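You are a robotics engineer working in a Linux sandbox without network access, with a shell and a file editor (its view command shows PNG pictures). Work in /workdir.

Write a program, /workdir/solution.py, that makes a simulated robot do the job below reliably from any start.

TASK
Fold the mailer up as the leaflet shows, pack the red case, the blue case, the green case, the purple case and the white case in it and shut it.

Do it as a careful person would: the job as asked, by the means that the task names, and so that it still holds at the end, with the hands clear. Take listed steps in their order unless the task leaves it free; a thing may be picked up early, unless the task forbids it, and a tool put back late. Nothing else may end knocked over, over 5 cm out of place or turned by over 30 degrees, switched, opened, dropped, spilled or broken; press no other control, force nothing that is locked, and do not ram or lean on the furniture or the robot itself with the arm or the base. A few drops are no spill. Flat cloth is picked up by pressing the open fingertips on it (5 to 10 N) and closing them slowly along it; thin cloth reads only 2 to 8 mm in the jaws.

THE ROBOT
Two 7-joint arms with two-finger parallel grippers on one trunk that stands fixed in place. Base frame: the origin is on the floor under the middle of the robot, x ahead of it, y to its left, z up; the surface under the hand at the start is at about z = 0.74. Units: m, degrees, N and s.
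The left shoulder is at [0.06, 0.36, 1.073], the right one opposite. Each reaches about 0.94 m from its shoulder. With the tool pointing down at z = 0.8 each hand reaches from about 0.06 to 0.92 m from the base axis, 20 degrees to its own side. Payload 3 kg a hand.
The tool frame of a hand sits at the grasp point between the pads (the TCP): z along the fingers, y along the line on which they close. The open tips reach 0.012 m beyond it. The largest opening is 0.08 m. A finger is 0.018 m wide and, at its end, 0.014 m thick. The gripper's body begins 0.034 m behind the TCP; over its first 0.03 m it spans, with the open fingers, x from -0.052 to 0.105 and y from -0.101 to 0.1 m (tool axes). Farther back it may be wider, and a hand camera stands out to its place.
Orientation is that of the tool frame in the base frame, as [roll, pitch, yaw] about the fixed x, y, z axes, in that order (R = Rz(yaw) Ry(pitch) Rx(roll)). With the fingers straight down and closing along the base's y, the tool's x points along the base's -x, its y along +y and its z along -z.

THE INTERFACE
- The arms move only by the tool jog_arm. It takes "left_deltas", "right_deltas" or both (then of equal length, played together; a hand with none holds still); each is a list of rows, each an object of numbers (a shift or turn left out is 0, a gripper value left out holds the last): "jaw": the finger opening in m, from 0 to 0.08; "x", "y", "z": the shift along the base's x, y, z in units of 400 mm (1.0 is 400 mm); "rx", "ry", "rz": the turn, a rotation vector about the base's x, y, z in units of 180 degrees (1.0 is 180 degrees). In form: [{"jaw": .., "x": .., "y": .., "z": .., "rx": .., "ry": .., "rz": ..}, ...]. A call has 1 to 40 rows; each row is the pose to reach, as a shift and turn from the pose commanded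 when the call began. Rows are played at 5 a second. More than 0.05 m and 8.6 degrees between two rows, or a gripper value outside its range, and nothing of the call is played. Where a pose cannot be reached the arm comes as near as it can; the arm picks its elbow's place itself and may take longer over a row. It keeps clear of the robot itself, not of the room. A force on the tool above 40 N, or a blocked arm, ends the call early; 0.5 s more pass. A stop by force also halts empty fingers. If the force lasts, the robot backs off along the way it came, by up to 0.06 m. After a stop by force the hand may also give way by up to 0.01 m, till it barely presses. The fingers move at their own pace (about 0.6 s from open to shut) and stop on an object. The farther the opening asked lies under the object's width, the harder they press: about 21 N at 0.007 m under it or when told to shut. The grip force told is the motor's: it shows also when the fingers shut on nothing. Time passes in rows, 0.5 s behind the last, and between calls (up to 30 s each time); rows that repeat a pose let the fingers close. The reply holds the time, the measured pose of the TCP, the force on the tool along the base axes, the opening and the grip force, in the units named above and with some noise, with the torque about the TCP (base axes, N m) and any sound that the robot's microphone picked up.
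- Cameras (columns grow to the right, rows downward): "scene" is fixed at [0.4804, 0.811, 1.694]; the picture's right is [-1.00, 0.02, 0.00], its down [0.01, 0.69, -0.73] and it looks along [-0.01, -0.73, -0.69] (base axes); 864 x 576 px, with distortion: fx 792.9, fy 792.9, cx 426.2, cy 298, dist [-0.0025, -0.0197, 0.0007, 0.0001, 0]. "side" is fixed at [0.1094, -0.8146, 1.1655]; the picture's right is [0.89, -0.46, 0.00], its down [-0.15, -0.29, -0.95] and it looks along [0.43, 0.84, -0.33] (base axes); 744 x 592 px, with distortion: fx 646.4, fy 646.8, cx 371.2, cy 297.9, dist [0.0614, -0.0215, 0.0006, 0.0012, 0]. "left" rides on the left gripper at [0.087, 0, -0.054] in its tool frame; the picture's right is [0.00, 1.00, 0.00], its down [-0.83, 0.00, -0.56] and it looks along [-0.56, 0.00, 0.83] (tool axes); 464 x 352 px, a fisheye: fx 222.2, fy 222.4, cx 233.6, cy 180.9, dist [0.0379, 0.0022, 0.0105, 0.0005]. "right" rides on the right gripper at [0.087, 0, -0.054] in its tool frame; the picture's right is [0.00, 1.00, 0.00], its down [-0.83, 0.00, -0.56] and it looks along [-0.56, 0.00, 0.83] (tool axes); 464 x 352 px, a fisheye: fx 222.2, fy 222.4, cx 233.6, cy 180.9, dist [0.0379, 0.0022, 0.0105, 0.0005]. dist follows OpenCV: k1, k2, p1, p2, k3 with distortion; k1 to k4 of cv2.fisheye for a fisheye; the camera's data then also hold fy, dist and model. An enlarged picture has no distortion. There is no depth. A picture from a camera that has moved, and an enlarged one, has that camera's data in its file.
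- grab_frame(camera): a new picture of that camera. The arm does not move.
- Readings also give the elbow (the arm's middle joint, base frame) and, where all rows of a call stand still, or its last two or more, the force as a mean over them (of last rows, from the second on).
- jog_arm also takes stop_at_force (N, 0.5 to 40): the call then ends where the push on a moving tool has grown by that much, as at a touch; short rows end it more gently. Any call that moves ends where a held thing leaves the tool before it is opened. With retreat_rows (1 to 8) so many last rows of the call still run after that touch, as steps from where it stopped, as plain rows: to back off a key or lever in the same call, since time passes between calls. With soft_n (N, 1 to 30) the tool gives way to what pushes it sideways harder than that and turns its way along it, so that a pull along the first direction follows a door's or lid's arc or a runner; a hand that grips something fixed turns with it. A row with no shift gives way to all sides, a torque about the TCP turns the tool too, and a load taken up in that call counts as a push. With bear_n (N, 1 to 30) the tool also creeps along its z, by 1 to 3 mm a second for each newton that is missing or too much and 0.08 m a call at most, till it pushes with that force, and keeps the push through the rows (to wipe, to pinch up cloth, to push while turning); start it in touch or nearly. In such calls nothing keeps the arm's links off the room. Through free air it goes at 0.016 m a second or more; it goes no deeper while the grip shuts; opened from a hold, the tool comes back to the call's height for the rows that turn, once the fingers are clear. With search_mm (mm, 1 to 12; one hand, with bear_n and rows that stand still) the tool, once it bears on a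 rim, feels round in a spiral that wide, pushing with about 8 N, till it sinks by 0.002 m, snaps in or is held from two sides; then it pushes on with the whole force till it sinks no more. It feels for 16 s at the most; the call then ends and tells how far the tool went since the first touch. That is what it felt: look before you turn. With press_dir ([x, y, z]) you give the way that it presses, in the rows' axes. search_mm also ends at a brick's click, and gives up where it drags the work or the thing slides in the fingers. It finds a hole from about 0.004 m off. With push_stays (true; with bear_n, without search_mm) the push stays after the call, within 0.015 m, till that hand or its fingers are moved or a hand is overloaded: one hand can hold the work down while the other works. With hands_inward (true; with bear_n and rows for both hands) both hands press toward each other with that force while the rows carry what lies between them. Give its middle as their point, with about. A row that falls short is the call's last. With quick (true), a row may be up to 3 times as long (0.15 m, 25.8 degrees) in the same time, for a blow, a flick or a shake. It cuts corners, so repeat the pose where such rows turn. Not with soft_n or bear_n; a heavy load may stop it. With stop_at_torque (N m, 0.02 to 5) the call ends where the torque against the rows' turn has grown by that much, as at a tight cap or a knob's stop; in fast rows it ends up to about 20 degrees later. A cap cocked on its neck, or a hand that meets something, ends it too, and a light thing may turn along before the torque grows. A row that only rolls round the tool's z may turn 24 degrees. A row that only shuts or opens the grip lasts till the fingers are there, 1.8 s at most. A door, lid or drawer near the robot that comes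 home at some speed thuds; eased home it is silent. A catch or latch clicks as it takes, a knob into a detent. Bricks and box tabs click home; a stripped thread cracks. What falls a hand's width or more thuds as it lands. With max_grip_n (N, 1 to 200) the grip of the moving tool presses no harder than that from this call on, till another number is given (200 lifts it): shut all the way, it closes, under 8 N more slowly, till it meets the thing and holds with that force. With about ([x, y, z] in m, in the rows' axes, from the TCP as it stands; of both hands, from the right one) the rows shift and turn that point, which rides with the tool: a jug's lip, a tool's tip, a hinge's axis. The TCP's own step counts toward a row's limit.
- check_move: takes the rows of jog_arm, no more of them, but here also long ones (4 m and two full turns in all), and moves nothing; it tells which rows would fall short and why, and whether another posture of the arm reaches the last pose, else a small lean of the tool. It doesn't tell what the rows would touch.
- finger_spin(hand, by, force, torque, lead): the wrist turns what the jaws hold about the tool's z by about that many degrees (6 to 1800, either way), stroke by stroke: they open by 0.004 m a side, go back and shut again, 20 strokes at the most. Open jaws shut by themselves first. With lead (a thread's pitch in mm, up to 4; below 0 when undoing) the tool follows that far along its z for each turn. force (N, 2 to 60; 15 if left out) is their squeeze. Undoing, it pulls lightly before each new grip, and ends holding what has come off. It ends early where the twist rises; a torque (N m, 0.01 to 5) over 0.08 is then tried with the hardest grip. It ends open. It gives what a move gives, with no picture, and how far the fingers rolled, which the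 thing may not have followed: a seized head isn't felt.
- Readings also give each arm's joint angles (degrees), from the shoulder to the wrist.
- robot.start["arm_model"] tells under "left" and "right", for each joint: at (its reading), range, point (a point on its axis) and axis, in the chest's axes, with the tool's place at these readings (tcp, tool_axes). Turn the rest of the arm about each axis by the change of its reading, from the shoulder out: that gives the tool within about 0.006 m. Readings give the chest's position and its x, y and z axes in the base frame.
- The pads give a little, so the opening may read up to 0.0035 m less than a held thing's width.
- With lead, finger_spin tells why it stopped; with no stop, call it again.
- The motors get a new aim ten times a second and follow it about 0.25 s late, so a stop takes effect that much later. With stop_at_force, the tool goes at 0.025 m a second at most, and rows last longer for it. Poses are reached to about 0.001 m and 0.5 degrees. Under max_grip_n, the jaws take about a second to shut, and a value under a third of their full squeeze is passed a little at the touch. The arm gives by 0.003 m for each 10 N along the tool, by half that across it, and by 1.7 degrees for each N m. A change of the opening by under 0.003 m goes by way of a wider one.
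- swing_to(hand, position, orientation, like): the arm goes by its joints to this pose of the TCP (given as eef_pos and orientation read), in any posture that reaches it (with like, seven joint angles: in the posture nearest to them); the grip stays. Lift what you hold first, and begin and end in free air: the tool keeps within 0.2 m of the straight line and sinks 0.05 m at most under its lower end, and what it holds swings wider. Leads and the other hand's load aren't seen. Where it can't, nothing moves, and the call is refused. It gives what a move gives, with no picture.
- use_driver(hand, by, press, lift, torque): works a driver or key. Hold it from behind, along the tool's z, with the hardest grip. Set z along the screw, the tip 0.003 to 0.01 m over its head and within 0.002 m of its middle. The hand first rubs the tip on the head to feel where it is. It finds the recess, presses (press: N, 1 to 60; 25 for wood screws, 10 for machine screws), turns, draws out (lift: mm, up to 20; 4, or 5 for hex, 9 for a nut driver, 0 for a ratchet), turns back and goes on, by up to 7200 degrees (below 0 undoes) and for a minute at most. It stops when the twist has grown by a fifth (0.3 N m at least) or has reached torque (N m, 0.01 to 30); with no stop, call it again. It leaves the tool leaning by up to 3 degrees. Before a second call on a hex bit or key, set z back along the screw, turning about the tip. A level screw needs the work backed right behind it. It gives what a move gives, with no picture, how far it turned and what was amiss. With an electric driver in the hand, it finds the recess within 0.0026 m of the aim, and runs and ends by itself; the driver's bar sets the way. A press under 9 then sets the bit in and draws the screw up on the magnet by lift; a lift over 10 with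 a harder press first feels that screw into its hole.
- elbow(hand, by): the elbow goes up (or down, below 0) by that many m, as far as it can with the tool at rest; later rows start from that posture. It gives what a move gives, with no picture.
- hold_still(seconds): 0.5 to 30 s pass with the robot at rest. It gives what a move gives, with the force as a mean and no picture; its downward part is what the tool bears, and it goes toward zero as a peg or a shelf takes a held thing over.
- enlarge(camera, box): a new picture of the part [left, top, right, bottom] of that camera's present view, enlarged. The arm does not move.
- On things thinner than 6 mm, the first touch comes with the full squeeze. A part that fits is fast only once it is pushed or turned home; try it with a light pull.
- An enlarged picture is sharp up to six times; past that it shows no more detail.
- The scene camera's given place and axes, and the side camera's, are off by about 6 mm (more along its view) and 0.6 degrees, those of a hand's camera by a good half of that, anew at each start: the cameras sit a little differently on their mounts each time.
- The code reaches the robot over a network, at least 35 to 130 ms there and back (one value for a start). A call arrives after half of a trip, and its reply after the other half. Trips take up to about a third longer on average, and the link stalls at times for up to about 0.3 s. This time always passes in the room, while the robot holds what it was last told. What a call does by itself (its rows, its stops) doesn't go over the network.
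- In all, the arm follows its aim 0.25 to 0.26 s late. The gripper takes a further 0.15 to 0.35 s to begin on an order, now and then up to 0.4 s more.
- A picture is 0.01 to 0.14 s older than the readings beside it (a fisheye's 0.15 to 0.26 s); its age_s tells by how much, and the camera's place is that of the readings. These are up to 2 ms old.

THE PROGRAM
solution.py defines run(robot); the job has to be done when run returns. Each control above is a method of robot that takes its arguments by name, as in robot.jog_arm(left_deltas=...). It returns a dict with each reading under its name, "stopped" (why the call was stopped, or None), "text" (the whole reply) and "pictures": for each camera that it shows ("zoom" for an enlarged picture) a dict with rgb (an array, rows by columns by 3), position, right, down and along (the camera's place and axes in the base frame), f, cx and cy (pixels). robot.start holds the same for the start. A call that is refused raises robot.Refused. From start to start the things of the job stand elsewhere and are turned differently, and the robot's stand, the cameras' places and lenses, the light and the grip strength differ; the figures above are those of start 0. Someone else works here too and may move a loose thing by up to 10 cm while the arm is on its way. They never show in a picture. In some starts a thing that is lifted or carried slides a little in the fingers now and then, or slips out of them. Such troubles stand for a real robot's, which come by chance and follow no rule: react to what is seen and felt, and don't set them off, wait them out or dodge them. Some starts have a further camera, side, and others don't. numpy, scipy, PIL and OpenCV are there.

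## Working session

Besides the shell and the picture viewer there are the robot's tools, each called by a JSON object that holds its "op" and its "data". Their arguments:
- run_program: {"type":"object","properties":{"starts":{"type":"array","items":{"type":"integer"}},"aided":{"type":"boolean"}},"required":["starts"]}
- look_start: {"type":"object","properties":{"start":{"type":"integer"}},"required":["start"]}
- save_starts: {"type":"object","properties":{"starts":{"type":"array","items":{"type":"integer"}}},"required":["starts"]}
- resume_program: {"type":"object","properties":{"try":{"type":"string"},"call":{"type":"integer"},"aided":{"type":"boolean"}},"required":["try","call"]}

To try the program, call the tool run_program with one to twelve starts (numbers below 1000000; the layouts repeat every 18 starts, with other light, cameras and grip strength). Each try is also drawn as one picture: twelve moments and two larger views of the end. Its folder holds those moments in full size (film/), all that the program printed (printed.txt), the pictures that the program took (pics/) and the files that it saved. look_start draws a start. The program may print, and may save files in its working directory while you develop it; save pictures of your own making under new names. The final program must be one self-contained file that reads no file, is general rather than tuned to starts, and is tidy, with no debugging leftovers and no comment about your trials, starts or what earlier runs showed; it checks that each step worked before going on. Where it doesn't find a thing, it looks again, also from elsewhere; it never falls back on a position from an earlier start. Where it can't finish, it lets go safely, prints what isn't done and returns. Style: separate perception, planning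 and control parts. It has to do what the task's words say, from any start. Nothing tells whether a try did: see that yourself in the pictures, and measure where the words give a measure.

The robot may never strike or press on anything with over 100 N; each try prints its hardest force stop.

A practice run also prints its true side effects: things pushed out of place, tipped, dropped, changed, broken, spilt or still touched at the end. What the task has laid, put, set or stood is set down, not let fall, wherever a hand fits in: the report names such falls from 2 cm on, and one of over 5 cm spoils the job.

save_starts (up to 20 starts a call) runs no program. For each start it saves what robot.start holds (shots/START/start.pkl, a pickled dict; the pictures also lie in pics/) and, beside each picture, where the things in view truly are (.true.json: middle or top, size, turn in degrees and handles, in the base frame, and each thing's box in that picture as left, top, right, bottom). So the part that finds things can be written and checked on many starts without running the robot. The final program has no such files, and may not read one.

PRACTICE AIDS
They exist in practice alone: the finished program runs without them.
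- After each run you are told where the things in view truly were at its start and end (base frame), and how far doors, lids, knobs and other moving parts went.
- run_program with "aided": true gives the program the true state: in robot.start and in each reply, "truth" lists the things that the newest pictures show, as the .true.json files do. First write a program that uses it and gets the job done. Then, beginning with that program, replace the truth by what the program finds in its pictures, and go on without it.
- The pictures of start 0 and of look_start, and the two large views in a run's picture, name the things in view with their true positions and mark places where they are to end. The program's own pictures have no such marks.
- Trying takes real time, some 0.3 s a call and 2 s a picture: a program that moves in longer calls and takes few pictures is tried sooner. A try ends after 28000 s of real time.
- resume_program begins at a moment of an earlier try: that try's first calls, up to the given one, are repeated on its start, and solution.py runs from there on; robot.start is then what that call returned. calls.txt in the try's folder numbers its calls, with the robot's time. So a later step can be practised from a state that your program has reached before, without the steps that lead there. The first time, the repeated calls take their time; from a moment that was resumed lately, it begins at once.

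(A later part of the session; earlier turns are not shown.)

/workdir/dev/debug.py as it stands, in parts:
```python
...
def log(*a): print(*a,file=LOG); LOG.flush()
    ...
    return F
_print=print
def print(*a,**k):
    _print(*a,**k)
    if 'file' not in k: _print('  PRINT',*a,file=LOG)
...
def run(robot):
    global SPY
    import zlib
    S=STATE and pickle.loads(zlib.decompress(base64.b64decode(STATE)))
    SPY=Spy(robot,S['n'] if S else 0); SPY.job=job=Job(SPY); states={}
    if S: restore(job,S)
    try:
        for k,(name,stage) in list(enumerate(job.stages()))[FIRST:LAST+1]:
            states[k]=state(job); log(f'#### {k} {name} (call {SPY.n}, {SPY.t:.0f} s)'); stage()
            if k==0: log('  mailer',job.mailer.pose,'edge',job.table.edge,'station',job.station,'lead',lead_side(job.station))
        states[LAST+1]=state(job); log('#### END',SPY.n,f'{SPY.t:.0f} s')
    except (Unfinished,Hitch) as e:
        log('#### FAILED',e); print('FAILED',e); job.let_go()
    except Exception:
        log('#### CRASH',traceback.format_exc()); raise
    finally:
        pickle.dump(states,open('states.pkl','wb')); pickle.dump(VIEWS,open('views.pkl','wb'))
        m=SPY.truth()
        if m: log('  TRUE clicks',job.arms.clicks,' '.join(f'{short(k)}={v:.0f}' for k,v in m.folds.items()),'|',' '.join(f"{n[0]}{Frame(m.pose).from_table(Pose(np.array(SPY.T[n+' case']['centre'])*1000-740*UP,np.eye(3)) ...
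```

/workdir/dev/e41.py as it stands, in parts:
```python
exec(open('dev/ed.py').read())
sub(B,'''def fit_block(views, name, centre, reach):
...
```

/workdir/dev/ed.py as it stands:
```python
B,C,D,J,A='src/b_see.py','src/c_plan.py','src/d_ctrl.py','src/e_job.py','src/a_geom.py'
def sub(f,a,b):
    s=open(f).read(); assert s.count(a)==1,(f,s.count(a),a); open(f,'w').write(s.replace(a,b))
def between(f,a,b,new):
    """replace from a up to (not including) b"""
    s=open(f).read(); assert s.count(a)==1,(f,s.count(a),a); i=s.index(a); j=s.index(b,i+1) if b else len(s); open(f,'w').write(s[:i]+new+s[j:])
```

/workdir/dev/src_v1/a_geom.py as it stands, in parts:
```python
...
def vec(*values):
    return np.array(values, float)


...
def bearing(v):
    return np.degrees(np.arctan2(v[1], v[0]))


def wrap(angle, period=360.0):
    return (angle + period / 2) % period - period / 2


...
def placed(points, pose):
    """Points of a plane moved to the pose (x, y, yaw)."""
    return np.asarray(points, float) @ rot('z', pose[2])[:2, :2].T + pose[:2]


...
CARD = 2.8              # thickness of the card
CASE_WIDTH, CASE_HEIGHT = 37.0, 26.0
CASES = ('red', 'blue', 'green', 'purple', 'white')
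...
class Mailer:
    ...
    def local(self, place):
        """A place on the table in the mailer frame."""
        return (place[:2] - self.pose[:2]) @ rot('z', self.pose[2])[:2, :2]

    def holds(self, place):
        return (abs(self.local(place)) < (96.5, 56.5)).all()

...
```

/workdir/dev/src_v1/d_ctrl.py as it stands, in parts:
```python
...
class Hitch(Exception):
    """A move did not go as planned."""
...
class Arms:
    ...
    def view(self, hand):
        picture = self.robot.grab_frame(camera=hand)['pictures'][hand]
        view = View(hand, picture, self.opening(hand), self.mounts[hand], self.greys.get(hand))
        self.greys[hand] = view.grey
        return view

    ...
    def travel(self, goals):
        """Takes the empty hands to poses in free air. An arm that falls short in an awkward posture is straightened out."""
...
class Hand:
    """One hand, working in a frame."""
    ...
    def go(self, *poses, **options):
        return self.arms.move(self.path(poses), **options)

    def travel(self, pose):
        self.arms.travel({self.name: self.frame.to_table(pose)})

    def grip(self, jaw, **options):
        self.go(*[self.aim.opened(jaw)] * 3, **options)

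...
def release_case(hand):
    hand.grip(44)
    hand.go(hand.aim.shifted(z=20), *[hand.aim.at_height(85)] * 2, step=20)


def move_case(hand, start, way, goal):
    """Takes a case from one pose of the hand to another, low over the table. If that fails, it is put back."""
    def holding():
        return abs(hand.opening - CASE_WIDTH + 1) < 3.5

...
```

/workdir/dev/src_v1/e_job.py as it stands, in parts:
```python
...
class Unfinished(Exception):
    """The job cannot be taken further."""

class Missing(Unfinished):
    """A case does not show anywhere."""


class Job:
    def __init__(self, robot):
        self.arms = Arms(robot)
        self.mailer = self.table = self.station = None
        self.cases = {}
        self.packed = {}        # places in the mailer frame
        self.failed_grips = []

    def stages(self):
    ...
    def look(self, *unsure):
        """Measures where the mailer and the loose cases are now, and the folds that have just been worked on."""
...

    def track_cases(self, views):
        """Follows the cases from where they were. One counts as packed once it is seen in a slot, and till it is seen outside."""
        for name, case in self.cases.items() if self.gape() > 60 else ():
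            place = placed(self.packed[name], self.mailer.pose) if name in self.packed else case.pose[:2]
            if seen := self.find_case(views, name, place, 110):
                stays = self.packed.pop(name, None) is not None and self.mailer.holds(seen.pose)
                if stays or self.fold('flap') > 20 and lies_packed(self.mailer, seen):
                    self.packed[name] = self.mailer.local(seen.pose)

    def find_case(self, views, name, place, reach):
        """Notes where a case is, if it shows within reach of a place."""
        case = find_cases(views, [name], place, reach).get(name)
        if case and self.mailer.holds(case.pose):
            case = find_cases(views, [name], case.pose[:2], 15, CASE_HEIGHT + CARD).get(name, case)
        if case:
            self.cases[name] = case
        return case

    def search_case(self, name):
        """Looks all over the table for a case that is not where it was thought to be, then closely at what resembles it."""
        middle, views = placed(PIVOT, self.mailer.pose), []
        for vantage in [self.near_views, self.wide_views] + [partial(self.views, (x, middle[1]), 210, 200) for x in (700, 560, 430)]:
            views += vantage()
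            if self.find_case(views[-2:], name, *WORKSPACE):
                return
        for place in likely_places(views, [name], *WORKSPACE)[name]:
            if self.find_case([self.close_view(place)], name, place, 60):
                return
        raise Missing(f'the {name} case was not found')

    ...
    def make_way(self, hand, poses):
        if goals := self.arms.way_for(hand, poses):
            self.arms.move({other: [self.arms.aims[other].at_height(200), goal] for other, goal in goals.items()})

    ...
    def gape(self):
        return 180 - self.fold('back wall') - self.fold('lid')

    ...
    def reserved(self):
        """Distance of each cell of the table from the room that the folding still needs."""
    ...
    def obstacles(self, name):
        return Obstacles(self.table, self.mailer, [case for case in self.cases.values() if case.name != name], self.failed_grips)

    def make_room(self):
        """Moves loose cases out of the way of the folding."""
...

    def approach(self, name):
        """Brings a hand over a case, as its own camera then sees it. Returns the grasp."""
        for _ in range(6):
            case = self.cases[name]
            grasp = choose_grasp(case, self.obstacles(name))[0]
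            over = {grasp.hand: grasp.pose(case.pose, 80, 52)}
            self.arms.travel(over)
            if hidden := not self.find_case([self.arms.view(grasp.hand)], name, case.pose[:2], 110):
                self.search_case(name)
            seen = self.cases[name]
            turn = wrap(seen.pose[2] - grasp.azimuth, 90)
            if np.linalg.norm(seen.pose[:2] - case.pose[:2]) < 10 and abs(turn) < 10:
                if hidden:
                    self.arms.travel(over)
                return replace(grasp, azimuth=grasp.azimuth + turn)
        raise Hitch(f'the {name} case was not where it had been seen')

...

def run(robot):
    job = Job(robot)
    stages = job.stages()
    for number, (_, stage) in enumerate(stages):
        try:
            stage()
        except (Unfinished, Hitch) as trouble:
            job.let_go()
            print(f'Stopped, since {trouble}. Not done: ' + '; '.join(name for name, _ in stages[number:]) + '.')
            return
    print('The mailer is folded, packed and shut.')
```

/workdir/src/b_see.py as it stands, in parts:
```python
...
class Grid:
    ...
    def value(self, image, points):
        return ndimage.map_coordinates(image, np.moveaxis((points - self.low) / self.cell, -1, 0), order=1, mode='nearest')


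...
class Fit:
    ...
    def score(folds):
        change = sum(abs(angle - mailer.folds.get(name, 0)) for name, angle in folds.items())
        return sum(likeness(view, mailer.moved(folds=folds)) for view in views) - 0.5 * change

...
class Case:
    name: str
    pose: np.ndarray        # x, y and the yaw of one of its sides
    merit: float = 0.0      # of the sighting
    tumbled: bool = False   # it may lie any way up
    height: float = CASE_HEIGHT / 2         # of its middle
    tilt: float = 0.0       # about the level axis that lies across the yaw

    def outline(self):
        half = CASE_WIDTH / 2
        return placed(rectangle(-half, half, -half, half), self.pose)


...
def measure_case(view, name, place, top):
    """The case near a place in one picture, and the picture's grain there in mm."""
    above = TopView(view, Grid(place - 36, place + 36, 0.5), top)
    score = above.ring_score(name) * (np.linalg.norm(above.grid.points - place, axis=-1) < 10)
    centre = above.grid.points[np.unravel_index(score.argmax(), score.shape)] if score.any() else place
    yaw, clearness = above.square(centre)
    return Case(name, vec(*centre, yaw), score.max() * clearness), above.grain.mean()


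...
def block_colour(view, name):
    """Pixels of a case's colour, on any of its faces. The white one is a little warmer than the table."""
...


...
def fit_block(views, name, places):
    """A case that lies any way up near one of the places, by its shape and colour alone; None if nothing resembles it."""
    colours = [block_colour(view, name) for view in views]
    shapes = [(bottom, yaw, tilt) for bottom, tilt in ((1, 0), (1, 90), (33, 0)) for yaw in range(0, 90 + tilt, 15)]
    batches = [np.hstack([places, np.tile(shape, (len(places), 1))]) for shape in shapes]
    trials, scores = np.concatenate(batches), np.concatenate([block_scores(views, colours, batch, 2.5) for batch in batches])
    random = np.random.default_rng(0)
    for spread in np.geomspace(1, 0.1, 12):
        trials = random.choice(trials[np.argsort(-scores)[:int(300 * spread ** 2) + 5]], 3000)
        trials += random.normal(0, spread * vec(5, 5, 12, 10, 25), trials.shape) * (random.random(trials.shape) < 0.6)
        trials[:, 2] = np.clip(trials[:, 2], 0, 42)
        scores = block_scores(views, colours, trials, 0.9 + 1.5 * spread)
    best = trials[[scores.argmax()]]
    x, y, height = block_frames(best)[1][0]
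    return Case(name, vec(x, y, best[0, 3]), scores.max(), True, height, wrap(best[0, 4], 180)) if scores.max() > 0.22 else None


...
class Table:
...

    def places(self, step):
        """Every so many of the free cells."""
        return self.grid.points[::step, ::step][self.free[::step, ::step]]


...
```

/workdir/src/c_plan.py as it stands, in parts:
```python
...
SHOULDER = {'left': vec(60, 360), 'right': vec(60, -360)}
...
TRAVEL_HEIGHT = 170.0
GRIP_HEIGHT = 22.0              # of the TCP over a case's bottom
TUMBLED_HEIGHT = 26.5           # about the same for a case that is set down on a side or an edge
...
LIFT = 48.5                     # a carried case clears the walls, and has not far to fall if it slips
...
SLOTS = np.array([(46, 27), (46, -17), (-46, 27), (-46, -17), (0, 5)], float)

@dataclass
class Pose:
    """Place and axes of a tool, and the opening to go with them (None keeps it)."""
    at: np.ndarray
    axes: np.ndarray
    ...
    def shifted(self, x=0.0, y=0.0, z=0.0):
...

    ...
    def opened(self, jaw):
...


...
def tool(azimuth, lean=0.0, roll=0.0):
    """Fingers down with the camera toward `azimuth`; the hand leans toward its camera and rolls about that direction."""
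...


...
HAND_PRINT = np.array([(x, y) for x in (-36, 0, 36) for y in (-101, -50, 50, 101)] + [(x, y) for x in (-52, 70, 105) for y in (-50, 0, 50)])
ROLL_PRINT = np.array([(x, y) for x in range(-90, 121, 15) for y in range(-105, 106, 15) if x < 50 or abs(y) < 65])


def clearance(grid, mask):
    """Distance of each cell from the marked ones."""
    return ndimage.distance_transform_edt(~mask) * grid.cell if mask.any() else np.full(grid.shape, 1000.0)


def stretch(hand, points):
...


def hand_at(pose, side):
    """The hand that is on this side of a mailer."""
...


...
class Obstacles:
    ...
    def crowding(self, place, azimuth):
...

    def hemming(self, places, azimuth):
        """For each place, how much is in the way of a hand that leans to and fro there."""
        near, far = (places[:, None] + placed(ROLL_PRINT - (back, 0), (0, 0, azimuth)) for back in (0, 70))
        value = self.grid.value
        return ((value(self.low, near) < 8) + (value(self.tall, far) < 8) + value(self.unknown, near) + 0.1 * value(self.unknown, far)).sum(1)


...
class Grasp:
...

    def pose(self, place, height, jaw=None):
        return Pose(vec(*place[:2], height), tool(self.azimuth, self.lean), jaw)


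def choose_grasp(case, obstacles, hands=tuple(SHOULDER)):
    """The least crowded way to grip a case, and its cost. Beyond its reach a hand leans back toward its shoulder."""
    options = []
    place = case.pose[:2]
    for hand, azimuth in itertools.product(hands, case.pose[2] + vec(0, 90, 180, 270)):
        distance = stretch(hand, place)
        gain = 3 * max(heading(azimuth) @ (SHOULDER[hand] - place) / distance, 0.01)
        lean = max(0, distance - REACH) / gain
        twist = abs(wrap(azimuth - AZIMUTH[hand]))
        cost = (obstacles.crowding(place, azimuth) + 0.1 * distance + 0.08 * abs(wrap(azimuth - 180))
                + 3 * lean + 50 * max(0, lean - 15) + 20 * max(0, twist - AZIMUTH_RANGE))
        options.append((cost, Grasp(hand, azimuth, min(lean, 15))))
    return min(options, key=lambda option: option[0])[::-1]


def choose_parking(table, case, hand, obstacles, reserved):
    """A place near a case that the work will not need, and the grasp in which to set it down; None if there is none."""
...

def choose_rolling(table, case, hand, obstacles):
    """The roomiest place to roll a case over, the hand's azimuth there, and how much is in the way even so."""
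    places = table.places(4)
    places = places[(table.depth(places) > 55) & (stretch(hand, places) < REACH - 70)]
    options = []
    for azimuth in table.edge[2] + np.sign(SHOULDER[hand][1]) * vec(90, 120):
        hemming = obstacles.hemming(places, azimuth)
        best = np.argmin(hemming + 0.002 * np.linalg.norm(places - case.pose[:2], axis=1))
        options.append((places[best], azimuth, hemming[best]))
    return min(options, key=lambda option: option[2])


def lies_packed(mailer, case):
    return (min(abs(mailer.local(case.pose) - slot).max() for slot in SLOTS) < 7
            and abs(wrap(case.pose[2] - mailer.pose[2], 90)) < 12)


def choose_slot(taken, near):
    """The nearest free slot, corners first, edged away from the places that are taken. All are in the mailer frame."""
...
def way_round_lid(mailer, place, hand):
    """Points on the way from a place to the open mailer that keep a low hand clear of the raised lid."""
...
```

```bash
cd /workdir && cat > dev/e42.py <<'EOF'
exec(open('dev/ed.py').read())
# perception
sub(B,'''    tumbled: bool = False   # it may lie any way up
    height: float = CASE_HEIGHT / 2         # of its middle
    tilt: float = 0.0       # about the level axis that lies across the yaw
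''','''    height: float = CASE_HEIGHT / 2         # of its middle
    tumbled: bool = False   # it may lie any way up
    tilt: float = 0.0       # about the level axis across the yaw

    def lies_flat(self):
        return abs(self.tilt) < 30 and self.height < 24
''')
sub(B,"Case(name, vec(*centre, yaw), score.max() * clearness)","Case(name, vec(*centre, yaw), score.max() * clearness, top - CASE_HEIGHT / 2)")
sub(B,"scores.max(), True, height, wrap","scores.max(), height, True, wrap")
sub(B,'''    def places(self, step):
        """Every so many of the free cells."""
        return self.grid.points[::step, ::step][self.free[::step, ::step]]
''','''    def places_near(self, centre, reach):
        places = self.grid.points[::2, ::2][self.free[::2, ::2]]
        return places[np.linalg.norm(places - centre, axis=1) < reach]
''')
# planning
between(C,"GRIP_HEIGHT = 22.0","LIFT =",'''GRIP_OFFSET = 9.0               # from the TCP to the middle of a held case
''')
between(C,"ROLL_PRINT = ","\n\ndef clearance",'''CAMERA_PRINT = np.array([(x, y) for x in range(-30, 136, 15) for y in range(-45, 46, 15)])      # of a hand that leans to and fro
''')
between(C,"    def hemming(","\n\n@dataclass\nclass Grasp",'''    def hemming(self, place, azimuth):
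        """How much is in the way of a hand that rolls a case over."""
        low = placed(CAMERA_PRINT, (*place, azimuth))
        return self.crowding(place, azimuth) + 3 * ((self.grid.value(self.low, low) < 10) + self.grid.value(self.unknown, low)).sum()
''')
sub(C,'''    def pose(self, place, height, jaw=None):
        return Pose(vec(*place[:2], height), tool(self.azimuth, self.lean), jaw)
''','''    def pose(self, place, height, offset=GRIP_OFFSET):
        """Of the hand, with the middle of the case at this place and height."""
        axes = tool(self.azimuth, self.lean)
        return Pose(vec(*place[:2], height) - offset * axes[:, 2], axes)
''')
between(C,"def choose_rolling(","def lies_packed(",'''def choose_rolling_place(mailer, obstacles):
    """A place beside the mailer with room for a hand that leans to and fro."""
    def cost(spot):
        return obstacles.hemming(placed(spot, mailer.pose), mailer.pose[2] - 90) + 0.05 * abs(abs(spot[0]) - 185) - 0.03 * spot[1]

    return placed(min(itertools.product((*range(150, 231, 10), *range(-230, -149, 10)), range(10, 61, 10)), key=cost), mailer.pose)


def plan_roll(hand, case, place, azimuth):
    """Poses in which to pick up a case and to set it down on an edge, tipped so far that it settles on its next face."""
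    turned = azimuth + wrap(case.pose[2] - azimuth, 90)
    return Grasp(hand, turned, -28).pose(case.pose, case.height, 17), Grasp(hand, azimuth, 33).pose(place, 21.5, 17)


''')
# control
sub(D,"return abs(hand.opening - CASE_WIDTH + 1) < 3.5","return CASE_HEIGHT - 4 < hand.opening < CASE_WIDTH + 2.5")
# job
between(J,"class Missing(","class Job:","")
between(J,"    def track_cases(","    def find_case(",'''    def track_cases(self, views):
        """Follows the upright cases from where they were. A packed one counts as such till it is seen outside."""
        for name, case in self.cases.items() if self.gape() > 60 else ():
            place = placed(self.packed[name], self.mailer.pose) if name in self.packed else case.pose[:2]
            seen = not case.tumbled and self.find_case(views, name, place, 110)
            if seen and self.packed.pop(name, None) is not None and self.mailer.holds(seen.pose):
                self.packed[name] = self.mailer.local(seen.pose)

''')
sub(J,'''    def search_case(self, name):''','''    def find_fallen(self, name, place):
        """Notes how a case lies that may have tumbled near a place. It counts as upright only if its ring shows on top."""
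        middle = np.clip(place[:2], (430, -200), (720, 200))
        views = self.views(middle, 130, TRAVEL_HEIGHT, inward=True) + self.views(middle - (40, 0), 130, TRAVEL_HEIGHT)
        case = fit_block(views, name, self.table.places_near(place[:2], 130))
        if case and not (case.lies_flat() and self.find_case(views, name, case.pose[:2], 10)):
            self.cases[name] = case
        return case

    def search_case(self, name):''')
sub(J,'''        raise Missing(f'the {name} case was not found')''','''        if not (name in self.cases and self.find_fallen(name, self.cases[name].pose)):
            raise Unfinished(f'the {name} case was not found')''')
between(J,"    def approach(","\n\ndef run(",'''    def hover(self, hand, pose):
        self.arms.travel({hand: pose.shifted(z=58).opened(52)})

    def approach(self, name):
        """Brings a hand over a case, as its own camera then sees it. Returns the grasp."""
        for _ in range(6):
            case = self.cases[name]
            grasp = choose_grasp(case, self.obstacles(name))[0]
            self.hover(grasp.hand, grasp.pose(case.pose, case.height))
            if case.tumbled:
                return grasp
            if hidden := not self.find_case([self.arms.view(grasp.hand)], name, case.pose[:2], 110):
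                self.search_case(name)
            seen = self.cases[name]
            if seen.tumbled:
                raise Hitch(f'the {name} case has tumbled')
            turn = wrap(seen.pose[2] - grasp.azimuth, 90)
            if np.linalg.norm(seen.pose[:2] - case.pose[:2]) < 10 and abs(turn) < 10:
                if hidden:
                    self.hover(grasp.hand, grasp.pose(case.pose, case.height))
                return replace(grasp, azimuth=grasp.azimuth + turn)
        raise Hitch(f'the {name} case was not where it had been seen')

    def carry(self, name, hand, start, way, goal):
        """Moves a case with a hand that is over it, and notes where it is afterward."""
        case = self.cases[name]
        self.make_way(hand, [*way, goal])
        try:
            move_case(Hand(self.arms, hand), start, way, goal)
        except Hitch:
            self.failed_grips.append(vec(*case.pose[:2], bearing(start.axes[:, 0])))
            self.find_fallen(name, self.arms.aims[hand].at)
            raise
        self.cases[name] = Case(name, vec(*goal.at[:2], bearing(goal.axes[:, 0])))
        if case.tumbled:
            self.find_fallen(name, goal.at)

    def set_down(self, name, grasp, place, azimuth, through=()):
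        """Takes a case to a place on the table or in the mailer, by way of some others."""
        case = self.cases[name]
        height = (CASE_HEIGHT if case.lies_flat() else CASE_WIDTH - 2) / 2 + CARD * self.mailer.holds(place)
        way = [grasp.pose(point, CASE_HEIGHT / 2 + LIFT) for point in through]
        goal = replace(grasp, azimuth=azimuth, lean=0 if self.mailer.holds(place) else grasp.lean).pose(place, height)
        self.carry(name, grasp.hand, grasp.pose(case.pose, case.height), way, goal)

    def park(self, name, reserved):
        grasp = self.approach(name)
        parking = choose_parking(self.table, self.cases[name], grasp.hand, self.obstacles(name), reserved)
        if parking is None:
            raise Unfinished(f'there is no room to put the {name} case aside')
        self.set_down(name, grasp, parking[0], grasp.azimuth if grasp.lean else parking[1])

    def right_case(self, name):
        """Takes a tumbled case beside the mailer and rolls it over there, always the same way, till its ring is on top."""
        grasp = self.approach(name)
        case, azimuth = self.cases[name], self.mailer.pose[2] - 90
        place = choose_rolling_place(self.mailer, self.obstacles(name))
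        crosswise = abs(case.tilt) > 30 and abs(wrap(grasp.azimuth - case.pose[2], 180)) > 45
        self.set_down(name, grasp, place, azimuth - 90 * crosswise * np.sign(SHOULDER[grasp.hand][1]),
                      way_round_lid(self.mailer, case.pose, grasp.hand))
        hand = min(SHOULDER, key=lambda hand: abs(stretch(hand, place) - 600))
        for rolls in range(7):
            case = self.cases[name]
            if not case.tumbled or rolls > 4 and case.lies_flat():
                return
            start, goal = plan_roll(hand, case, place, azimuth)
            self.hover(hand, start)
            self.carry(name, hand, start, [], goal)
        raise Hitch(f'the {name} case would not roll over')

    def pack(self):
        """A tumbled case is left till last, when there is room to right it."""
        for _ in range(4 * len(CASES)):
            self.make_room()
            loose = [name for name in CASES if name not in self.packed]
            if not loose:
                return
            try:
                self.pack_case(min(loose, key=lambda name: self.cases[name].tumbled))
            except Hitch as hitch:
                print(f'Looking again: {hitch}')
                self.look()
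        raise Unfinished('the cases could not all be packed')

    def pack_case(self, name):
        if choose_grasp(self.cases[name], self.obstacles(name))[0].lean > 2:
            self.park(name, self.reserved())
        if self.cases[name].tumbled:
            self.right_case(name)
        grasp = self.approach(name)
        place, pose = self.cases[name].pose, self.mailer.pose
        slot = choose_slot(self.packed.values(), self.mailer.local(place))
        azimuth = pose[2] - 90 if abs(slot[0]) > 20 else pose[2] + 180 * (grasp.hand != hand_at(pose, 1))
        self.set_down(name, grasp, placed(slot, pose), azimuth, way_round_lid(self.mailer, place, grasp.hand))
        self.look()
        if not self.cases[name].merit:
            self.find_fallen(name, self.cases[name].pose)
        if lies_packed(self.mailer, self.cases[name]):
            self.packed[name] = self.mailer.local(self.cases[name].pose)
''')
sub(C,'''    return (min(abs(mailer.local(case.pose) - slot).max() for slot in SLOTS) < 7
''','''    return (case.merit > 0 and case.lies_flat() and min(abs(mailer.local(case.pose) - slot).max() for slot in SLOTS) < 7
''')
sub(B,'''    colours = [block_colour(view, name) for view in views]
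''','''    if not len(places):
        return None
    colours = [block_colour(view, name) for view in views]
''')
EOF
python3 dev/e42.py; grep -n "GRIP_HEIGHT\|Missing" src/*; grep -n "def choose_grasp" -A3 src/c_plan.py; grep -n "choose_grasp" src/e_job.py
```

```text
347:def choose_grasp(case, obstacles, hands=tuple(SHOULDER)):
348-    """The least crowded way to grip a case, and its cost. Beyond its reach a hand leans back toward its shoulder."""
349-    options = []
350-    place = case.pose[:2]
295:            name = min(in_the_way, key=lambda name: choose_grasp(self.cases[name], self.obstacles(name))[1])
310:            grasp = choose_grasp(case, self.obstacles(name))[0]
388:        if choose_grasp(self.cases[name], self.obstacles(name))[0].lean > 2:
```

```bash
cd /workdir && python3 - <<'EOF'
exec(open('dev/ed.py').read())
sub(C,"def choose_grasp(case, obstacles, hands=tuple(SHOULDER)):","def choose_grasp(case, obstacles):")
sub(C,"itertools.product(hands, case.pose[2]","itertools.product(SHOULDER, case.pose[2]")
s=open('dev/debug.py').read()
s=s.replace("_print=print\n","""_fb=fit_block
def fit_block(views,name,places):
    b=_fb(views,name,places); t=SPY.T.get(name+' case')
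    log('  BLOCK',name,b and f'{b.pose.round()} h{b.height:.0f} tilt {b.tilt:.0f} m{b.merit:.2f}',*([f"true tilt {t['tilt']} z{t['centre'][2]*1000-740:.0f} err {(vec(*b.pose[:2],b.height+740)-np.array(t['centre'])*1000).round()} at {SPY.job.mailer.local(np.array(t['centre'])*1000).round()}"] if t and b else []))
    return b
_print=print
""")
s=s.replace("""np.eye(3))).at.round()}" for n""","""np.eye(3))).at.round()}t{SPY.T[n+' case']['tilt']}" for n""")
open('dev/debug.py','w').write(s)
EOF
cat > dev/x_drop.py <<'EOF'

_mc=move_case; _N=[0]
def move_case(hand,start,way,goal):
    m=SPY.job.mailer; rng=np.random.default_rng(int(SPY.t*10)%100000)
    name=min(SPY.job.cases.values(),key=lambda c:np.linalg.norm(c.pose[:2]-start.at[:2])).name
    if not m.holds(goal.at) or name in _N or len(_N)>3 or (name!='white' and (rng.random()<0.4 or len(_N)>2)): return _mc(hand,start,way,goal)
    _N.append(name); side=np.sign(m.local(start.at)[0])
    at=vec(*placed((side*(96+rng.choice([-1,1])*rng.uniform(5,17)),rng.uniform(-25,30)),m.pose),goal.at[2]+LIFT)
    drop=Pose(at,tool(m.pose[2]-90+rng.uniform(-25,25)))
    hand.go(start.shifted(z=22),start,step=5,stop_at_force=5); hand.grip(0,max_grip_n=200)
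    hand.go(start.shifted(z=LIFT),*way,drop,drop,step=25,exact=False); hand.grip(60); release_case(hand); log('  DROP',name)
    raise Hitch('forced drop')
EOF
./mk dev 9 dev/x_drop.py
```

```text
(no output)
```

{"op": "run_program", "data": {"starts": [64,65,66,68], "aided": true}}

```text
start 64: the program ran to its end; ended at 1849 s after 935 calls; force stops 0; side effects: none; picture: runs/092_start64/film.png
truly, at the start (base frame, m): mailer middle [0.6, -0.054, 0.741], turned -79.0 degrees; red case middle [0.487, 0.157, 0.753], turned 23.0 degrees; mailer inside top [0.601, -0.053, 0.743], turned -79.0 degrees; blue case middle [0.717, 0.18, 0.753], turned 103.0 degrees; green case middle [0.788, 0.208, 0.753], turned -72.0 degrees; purple case middle [0.496, -0.229, 0.753], turned -119.0 degrees; white case middle [0.822, -0.175, 0.753], turned -138.0 degrees; mailer right front ear middle [0.548, -0.181, 0.741], turned to 0.0 degrees (shut 90.0, open 0.0); mailer right side middle [0.622, -0.167, 0.741], turned to 0.0 degrees (shut 90.0, open 0.0); mailer inner wall middle [0.483, -0.077, 0.741], turned to -0.0 degrees (shut 90.0, open 0.0); mailer wall top middle [0.504, -0.073, 0.741], turned to -0.0 degrees (shut 90.0, open 0.0); mailer front wall middle [0.526, -0.068, 0.741], turned to -0.0 degrees (shut 90.0, open 0.0); wooden cloth tray middle [0.614, -0.37, 0.76], turned -90.0 degrees; mailer right back ear middle [0.695, -0.152, 0.741], turned to 0.0 degrees (shut 90.0, open 0.0); claw ring pattern middle [0.611, 0.437, 0.766], turned -99.0 degrees; mailer back wall middle [0.674, -0.039, 0.741], turned to -0.0 degrees (shut 90.0, open 0.0)
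truly, at the end (base frame, m): mailer middle [0.593, -0.14, 0.741], turned -88.0 degrees; red case middle [0.572, -0.072, 0.756], turned -2.0 degrees; mailer inside top [0.595, -0.14, 0.743], turned -88.0 degrees; blue case middle [0.759, -0.188, 0.777], turned 177.0 degrees; green case middle [0.613, -0.064, 0.756], turned 0.0 degrees; purple case middle [0.623, -0.151, 0.756], turned -35.0 degrees; white case middle [0.567, -0.22, 0.761], turned -178.0 degrees; mailer wall top middle [0.54, -0.142, 0.779], turned to 82.6 degrees (shut 90.0, open 0.0); mailer inner wall middle [0.544, -0.142, 0.761], turned to 96.2 degrees (shut 90.0, open 0.0); mailer front wall middle [0.537, -0.142, 0.76], turned to 89.2 degrees (shut 90.0, open 0.0); mailer right front ear middle [0.543, -0.216, 0.76], turned to 89.5 degrees (shut 90.0, open 0.0); mailer right side middle [0.597, -0.237, 0.76], turned to 90.1 degrees (shut 90.0, open 0.0); mailer left front ear middle [0.537, -0.068, 0.76], turned to 89.5 degrees (shut 90.0, open 0.0); mailer right back ear middle [0.65, -0.213, 0.76], turned to 87.9 degrees (shut 90.0, open 0.0); mailer left side middle [0.59, -0.044, 0.76], turned to 90.0 degrees (shut 90.0, open 0.0); mailer left back ear middle [0.645, -0.063, 0.76], turned to 86.7 degrees (shut 90.0, open 0.0)
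truly, parts that move: mailer right front ear turns from 90 (shut) to 0 (open) degrees: 0 at the start, -66.1 to 149.2 on the way, 89.5 at the end; mailer right side turns from 90 (shut) to 0 (open) degrees: 0 at the start, 0 to 156.5 on the way, 90.1 at the end; mailer inner wall turns from 90 (shut) to 0 (open) degrees: -0 at the start, -0 to 108.8 on the way, 96.2 at the end; mailer wall top turns from 90 (shut) to 0 (open) degrees: -0 at the start, -0 to 98.8 on the way, 82.6 at the end; mailer front wall turns from 90 (shut) to 0 (open) degrees: -0 at the start, -0 to 91.2 on the way, 89.2 at the end; mailer right back ear turns from 90 (shut) to 0 (open) degrees: 0 at the start, -66.1 to 153 on the way, 87.9 at the end; mailer back wall turns from 90 (shut) to 0 (open) degrees: -0 at the start, -0.1 to 54.8 on the way, 12.7 at the end; mailer left side turns from 90 (shut) to 0 (open) degrees: 0 at the start, 0 to 155.2 on the way, 90 at the end
Looking again: forced drop
Looking again: forced drop
Looking again: something was in the way of the case
Looking again: something was in the way of the case
Looking again: something was in the way of the case
Looking again: something was in the way of the case
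Looking again: something was in the way of the case
Looking again: something was in the way of the fingers
Looking again: something was in the way of the case
Looking again: something was in the way of the case
Looking again: something was in the way of the case
Looking again: something was in the way of the case
Looking again: something was in the way of the fingers
Looking again: something was in the way of the case
Looking again: something was in the way of the case
Looking again: something was in the way of the case
Looking again: something was in the way of the fingers
FAILED the mailer could not be made out

start 65: the program ran to its end; ended at 1597 s after 700 calls; force stops 0; side effects: none; picture: runs/092_start65/film.png
truly, at the start (base frame, m): mailer middle [0.522, 0.076, 0.741], turned -81.0 degrees; red case middle [0.466, 0.261, 0.753], turned 110.0 degrees; mailer inside top [0.524, 0.076, 0.743], turned -81.0 degrees; blue case middle [0.571, 0.262, 0.753], turned -72.0 degrees; green case middle [0.798, 0.266, 0.753], turned 68.0 degrees; purple case middle [0.413, -0.193, 0.753], turned -111.0 degrees; white case middle [0.66, -0.173, 0.753], turned 122.0 degrees; mailer left back ear middle [0.577, 0.202, 0.741], turned to 0.0 degrees (shut 90.0, open 0.0); mailer left lid wing middle [0.651, 0.204, 0.741], turned to 0.0 degrees (shut 90.0, open 0.0); mailer left side middle [0.503, 0.19, 0.741], turned to 0.0 degrees (shut 90.0, open 0.0); wooden cloth tray middle [0.564, -0.32, 0.76], turned -90.0 degrees; mailer right front ear middle [0.466, -0.05, 0.741], turned to 0.0 degrees (shut 90.0, open 0.0); claw ring pattern middle [0.561, 0.487, 0.766], turned -99.0 degrees; mailer right side middle [0.541, -0.038, 0.741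], turned to 0.0 degrees (shut 90.0, open 0.0); casting flask middle [0.734, 0.48, 0.816], turned 90.0 degrees; mailer left front ear middle [0.428, 0.177, 0.741], turned to 0.0 degrees (shut 90.0, open 0.0)
truly, at the end (base frame, m): mailer middle [0.455, 0.052, 0.741], turned -91.0 degrees; red case middle [0.484, 0.096, 0.756], turned 179.0 degrees; mailer inside top [0.457, 0.052, 0.743], turned -91.0 degrees; blue case middle [0.484, 0.003, 0.756], turned -91.0 degrees; green case middle [0.439, 0.098, 0.756], turned 180.0 degrees; purple case middle [0.44, 0.004, 0.756], turned 179.0 degrees; white case middle [0.461, 0.051, 0.756], turned 179.0 degrees; wooden cloth tray middle [0.564, -0.32, 0.76], turned -90.0 degrees; mailer left lid wing middle [0.462, 0.143, 0.765], turned to 93.4 degrees (shut 90.0, open 0.0); mailer left side middle [0.456, 0.147, 0.76], turned to 91.8 degrees (shut 90.0, open 0.0); mailer left back ear middle [0.51, 0.126, 0.759], turned to 89.3 degrees (shut 90.0, open 0.0); claw ring pattern middle [0.561, 0.487, 0.766], turned -99.0 degrees; mailer left front ear middle [0.403, 0.125, 0.759], turned to 89.5 degrees (shut 90.0, open 0.0); mailer lid middle [0.463, 0.051, 0.779], turned to 94.0 degrees (shut 90.0, open 0.0); casting flask middle [0.734, 0.48, 0.816], turned 90.0 degrees; mailer wall top middle [0.402, 0.052, 0.779], turned to 78.9 degrees (shut 90.0, open 0.0)
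truly, parts that move: mailer left back ear turns from 90 (shut) to 0 (open) degrees: 0 at the start, -67.4 to 162.9 on the way, 89.3 at the end; mailer left lid wing turns from 90 (shut) to 0 (open) degrees: 0 at the start, 0 to 158.1 on the way, 93.4 at the end; mailer left side turns from 90 (shut) to 0 (open) degrees: 0 at the start, 0 to 156.9 on the way, 91.8 at the end; mailer right front ear turns from 90 (shut) to 0 (open) degrees: 0 at the start, -64.5 to 147.4 on the way, 89.5 at the end; mailer right side turns from 90 (shut) to 0 (open) degrees: 0 at the start, 0 to 155.9 on the way, 90.3 at the end; mailer left front ear turns from 90 (shut) to 0 (open) degrees: 0 at the start, -67.5 to 154.1 on the way, 89.5 at the end; mailer back wall turns from 90 (shut) to 0 (open) degrees: -0 at the start, -0.4 to 91 on the way, 85.9 at the end; mailer lid turns from 90 (shut) to 0 (open) degrees: -0 at the start, -1.1 to 94 on the way, 94 at the end
Looking again: the finger slipped over the edge of the card
Looking again: something was in the way of the fingers
Looking again: forced drop
Looking again: forced drop
Looking again: forced drop
Looking again: stopped in row 4 (right hand): the held thing left the tool; the commanded pose is now the measured one

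start 66: the program ran to its end; ended at 1028 s after 449 calls; force stops 0; side effects: parcel on the floor; ring case green was dropped, not set down; picture: runs/092_start66/film.png
truly, at the start (base frame, m): mailer middle [0.58, 0.129, 0.741], turned -82.0 degrees; red case middle [0.713, 0.365, 0.753], turned -81.0 degrees; mailer inside top [0.582, 0.129, 0.743], turned -82.0 degrees; blue case middle [0.8, 0.303, 0.753], turned 93.0 degrees; green case middle [0.502, 0.311, 0.753], turned -180.0 degrees; purple case middle [0.652, -0.108, 0.753], turned -115.0 degrees; white case middle [0.755, -0.066, 0.753], turned 52.0 degrees; claw ring pattern middle [0.611, 0.537, 0.766], turned -99.0 degrees; wooden cloth tray middle [0.614, -0.27, 0.76], turned -90.0 degrees; claw ring pattern middle [0.611, 0.579, 0.766], turned -87.0 degrees; mailer left side middle [0.564, 0.243, 0.741], turned to 0.0 degrees (shut 90.0, open 0.0); claw ring pattern middle [0.611, 0.621, 0.766], turned -95.0 degrees; mailer left front ear middle [0.489, 0.232, 0.741], turned to 0.0 degrees (shut 90.0, open 0.0); mailer left back ear middle [0.638, 0.253, 0.741], turned to 0.0 degrees (shut 90.0, open 0.0); drilled block middle [0.634, 0.6, 0.747], turned -90.0 degrees; mailer right side middle [0.597, 0.015, 0.741], turned to 0.0 degrees (shut 90.0, open 0.0)
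truly, at the end (base frame, m): mailer middle [0.376, 0.011, 0.001], turned 180.0 degrees; red case middle [0.195, -0.036, 0.064], turned 10.0 degrees; mailer inside top [0.376, 0.009, 0.003], turned 180.0 degrees; blue case middle [0.164, 0.059, 0.059], turned 142.0 degrees; green case middle [0.171, -0.004, 0.059], turned -171.0 degrees; purple case middle [0.523, -0.06, 0.753], turned 90.0 degrees; white case middle [0.755, -0.066, 0.753], turned 52.0 degrees; wooden cloth tray middle [0.614, -0.27, 0.76], turned -90.0 degrees
truly, parts that move: mailer left side turns from 90 (shut) to 0 (open) degrees: 0 at the start, 0 to 157.2 on the way, 90.3 at the end; mailer left front ear turns from 90 (shut) to 0 (open) degrees: 0 at the start, -68.4 to 154.4 on the way, 89.5 at the end; mailer left back ear turns from 90 (shut) to 0 (open) degrees: 0 at the start, -68.4 to 168.9 on the way, 97.3 at the end; mailer right side turns from 90 (shut) to 0 (open) degrees: 0 at the start, 0 to 155.2 on the way, 91.1 at the end; mailer back wall turns from 90 (shut) to 0 (open) degrees: -0 at the start, -5.8 to 35.3 on the way, 24.2 at the end; mailer front wall turns from 90 (shut) to 0 (open) degrees: -0 at the start, -0 to 91.7 on the way, 89.3 at the end; mailer wall top turns from 90 (shut) to 0 (open) degrees: -0 at the start, -0 to 99.1 on the way, 80.7 at the end; mailer inner wall turns from 90 (shut) to 0 (open) degrees: 0 at the start, 0 to 108.4 on the way, 98 at the end
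Looking again: forced drop
Looking again: something was in the way of the case
Looking again: forced drop
FAILED the green case was not found

start 68: the program ran to its end; ended at 982 s after 437 calls; force stops 0; side effects: purple case was let fall 4 cm into its place; picture: runs/092_start68/film.png
truly, at the start (base frame, m): mailer middle [0.522, -0.089, 0.741], turned -92.0 degrees; red case middle [0.618, 0.11, 0.753], turned -34.0 degrees; mailer inside top [0.523, -0.089, 0.743], turned -92.0 degrees; blue case middle [0.728, 0.083, 0.753], turned -55.0 degrees; green case middle [0.456, 0.107, 0.753], turned -135.0 degrees; purple case middle [0.665, -0.279, 0.753], turned 9.0 degrees; white case middle [0.505, -0.34, 0.753], turned 123.0 degrees; mailer left side middle [0.526, 0.026, 0.741], turned to 0.0 degrees (shut 90.0, open 0.0); mailer left front ear middle [0.45, 0.028, 0.741], turned to 0.0 degrees (shut 90.0, open 0.0); mailer left back ear middle [0.6, 0.023, 0.741], turned to 0.0 degrees (shut 90.0, open 0.0); mailer left lid wing middle [0.673, 0.011, 0.741], turned to 0.0 degrees (shut 90.0, open 0.0); mailer right side middle [0.518, -0.204, 0.741], turned to 0.0 degrees (shut 90.0, open 0.0); mailer right front ear middle [0.442, -0.201, 0.741], turned to 0.0 degrees (shut 90.0, open 0.0); wooden cloth tray middle [0.564, -0.47, 0.76], turned -90.0 degrees; mailer right back ear middle [0.592, -0.206, 0.741], turned to 0.0 degrees (shut 90.0, open 0.0); mailer front wall middle [0.446, -0.086, 0.741], turned to -0.0 degrees (shut 90.0, open 0.0)
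truly, at the end (base frame, m): mailer middle [0.445, -0.102, 0.741], turned -91.0 degrees; red case middle [0.473, -0.056, 0.756], turned -91.0 degrees; mailer inside top [0.447, -0.102, 0.743], turned -91.0 degrees; blue case middle [0.429, -0.056, 0.756], turned -91.0 degrees; green case middle [0.471, -0.148, 0.756], turned 179.0 degrees; purple case middle [0.416, -0.159, 0.761], turned -1.0 degrees; white case middle [0.505, -0.34, 0.753], turned 123.0 degrees; mailer right lid wing middle [0.577, -0.195, 0.792], turned to 94.8 degrees (shut 90.0, open 0.0); mailer left lid wing middle [0.58, -0.014, 0.792], turned to 94.2 degrees (shut 90.0, open 0.0); mailer left side middle [0.447, -0.006, 0.76], turned to 90.7 degrees (shut 90.0, open 0.0); mailer right side middle [0.444, -0.199, 0.76], turned to 90.6 degrees (shut 90.0, open 0.0); mailer right back ear middle [0.498, -0.178, 0.76], turned to 87.4 degrees (shut 90.0, open 0.0); mailer left back ear middle [0.499, -0.028, 0.76], turned to 90.8 degrees (shut 90.0, open 0.0); mailer left front ear middle [0.393, -0.028, 0.76], turned to 89.5 degrees (shut 90.0, open 0.0); mailer right front ear middle [0.391, -0.175, 0.76], turned to 89.5 degrees (shut 90.0, open 0.0); mailer lid middle [0.582, -0.105, 0.779], turned to 0.6 degrees (shut 90.0, open 0.0)
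truly, parts that move: mailer left side turns from 90 (shut) to 0 (open) degrees: 0 at the start, 0 to 156.4 on the way, 90.7 at the end; mailer left front ear turns from 90 (shut) to 0 (open) degrees: 0 at the start, -66.1 to 149.6 on the way, 89.5 at the end; mailer left back ear turns from 90 (shut) to 0 (open) degrees: 0 at the start, -66 to 158.1 on the way, 90.8 at the end; mailer left lid wing turns from 90 (shut) to 0 (open) degrees: 0 at the start, -0.1 to 157.9 on the way, 94.2 at the end; mailer right side turns from 90 (shut) to 0 (open) degrees: 0 at the start, 0 to 157.2 on the way, 90.6 at the end; mailer right front ear turns from 90 (shut) to 0 (open) degrees: 0 at the start, -68.4 to 149 on the way, 89.5 at the end; mailer right back ear turns from 90 (shut) to 0 (open) degrees: 0 at the start, -68.4 to 152.6 on the way, 87.4 at the end; mailer front wall turns from 90 (shut) to 0 (open) degrees: -0 at the start, -0 to 91.6 on the way, 89.3 at the end
Looking again: forced drop
Looking again: something was in the way of the fingers
Looking again: something was in the way of the fingers
Looking again: something was in the way of the fingers
Looking again: something was in the way of the fingers
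Looking again: something was in the way of the fingers
Looking again: something was in the way of the fingers
Looking again: something was in the way of the fingers
Looking again: something was in the way of the fingers
Looking again: something was in the way of the fingers
Looking again: something was in the way of the fingers
Looking again: something was in the way of the fingers
Looking again: something was in the way of the fingers
FAILED the cases could not be moved out of the way
```

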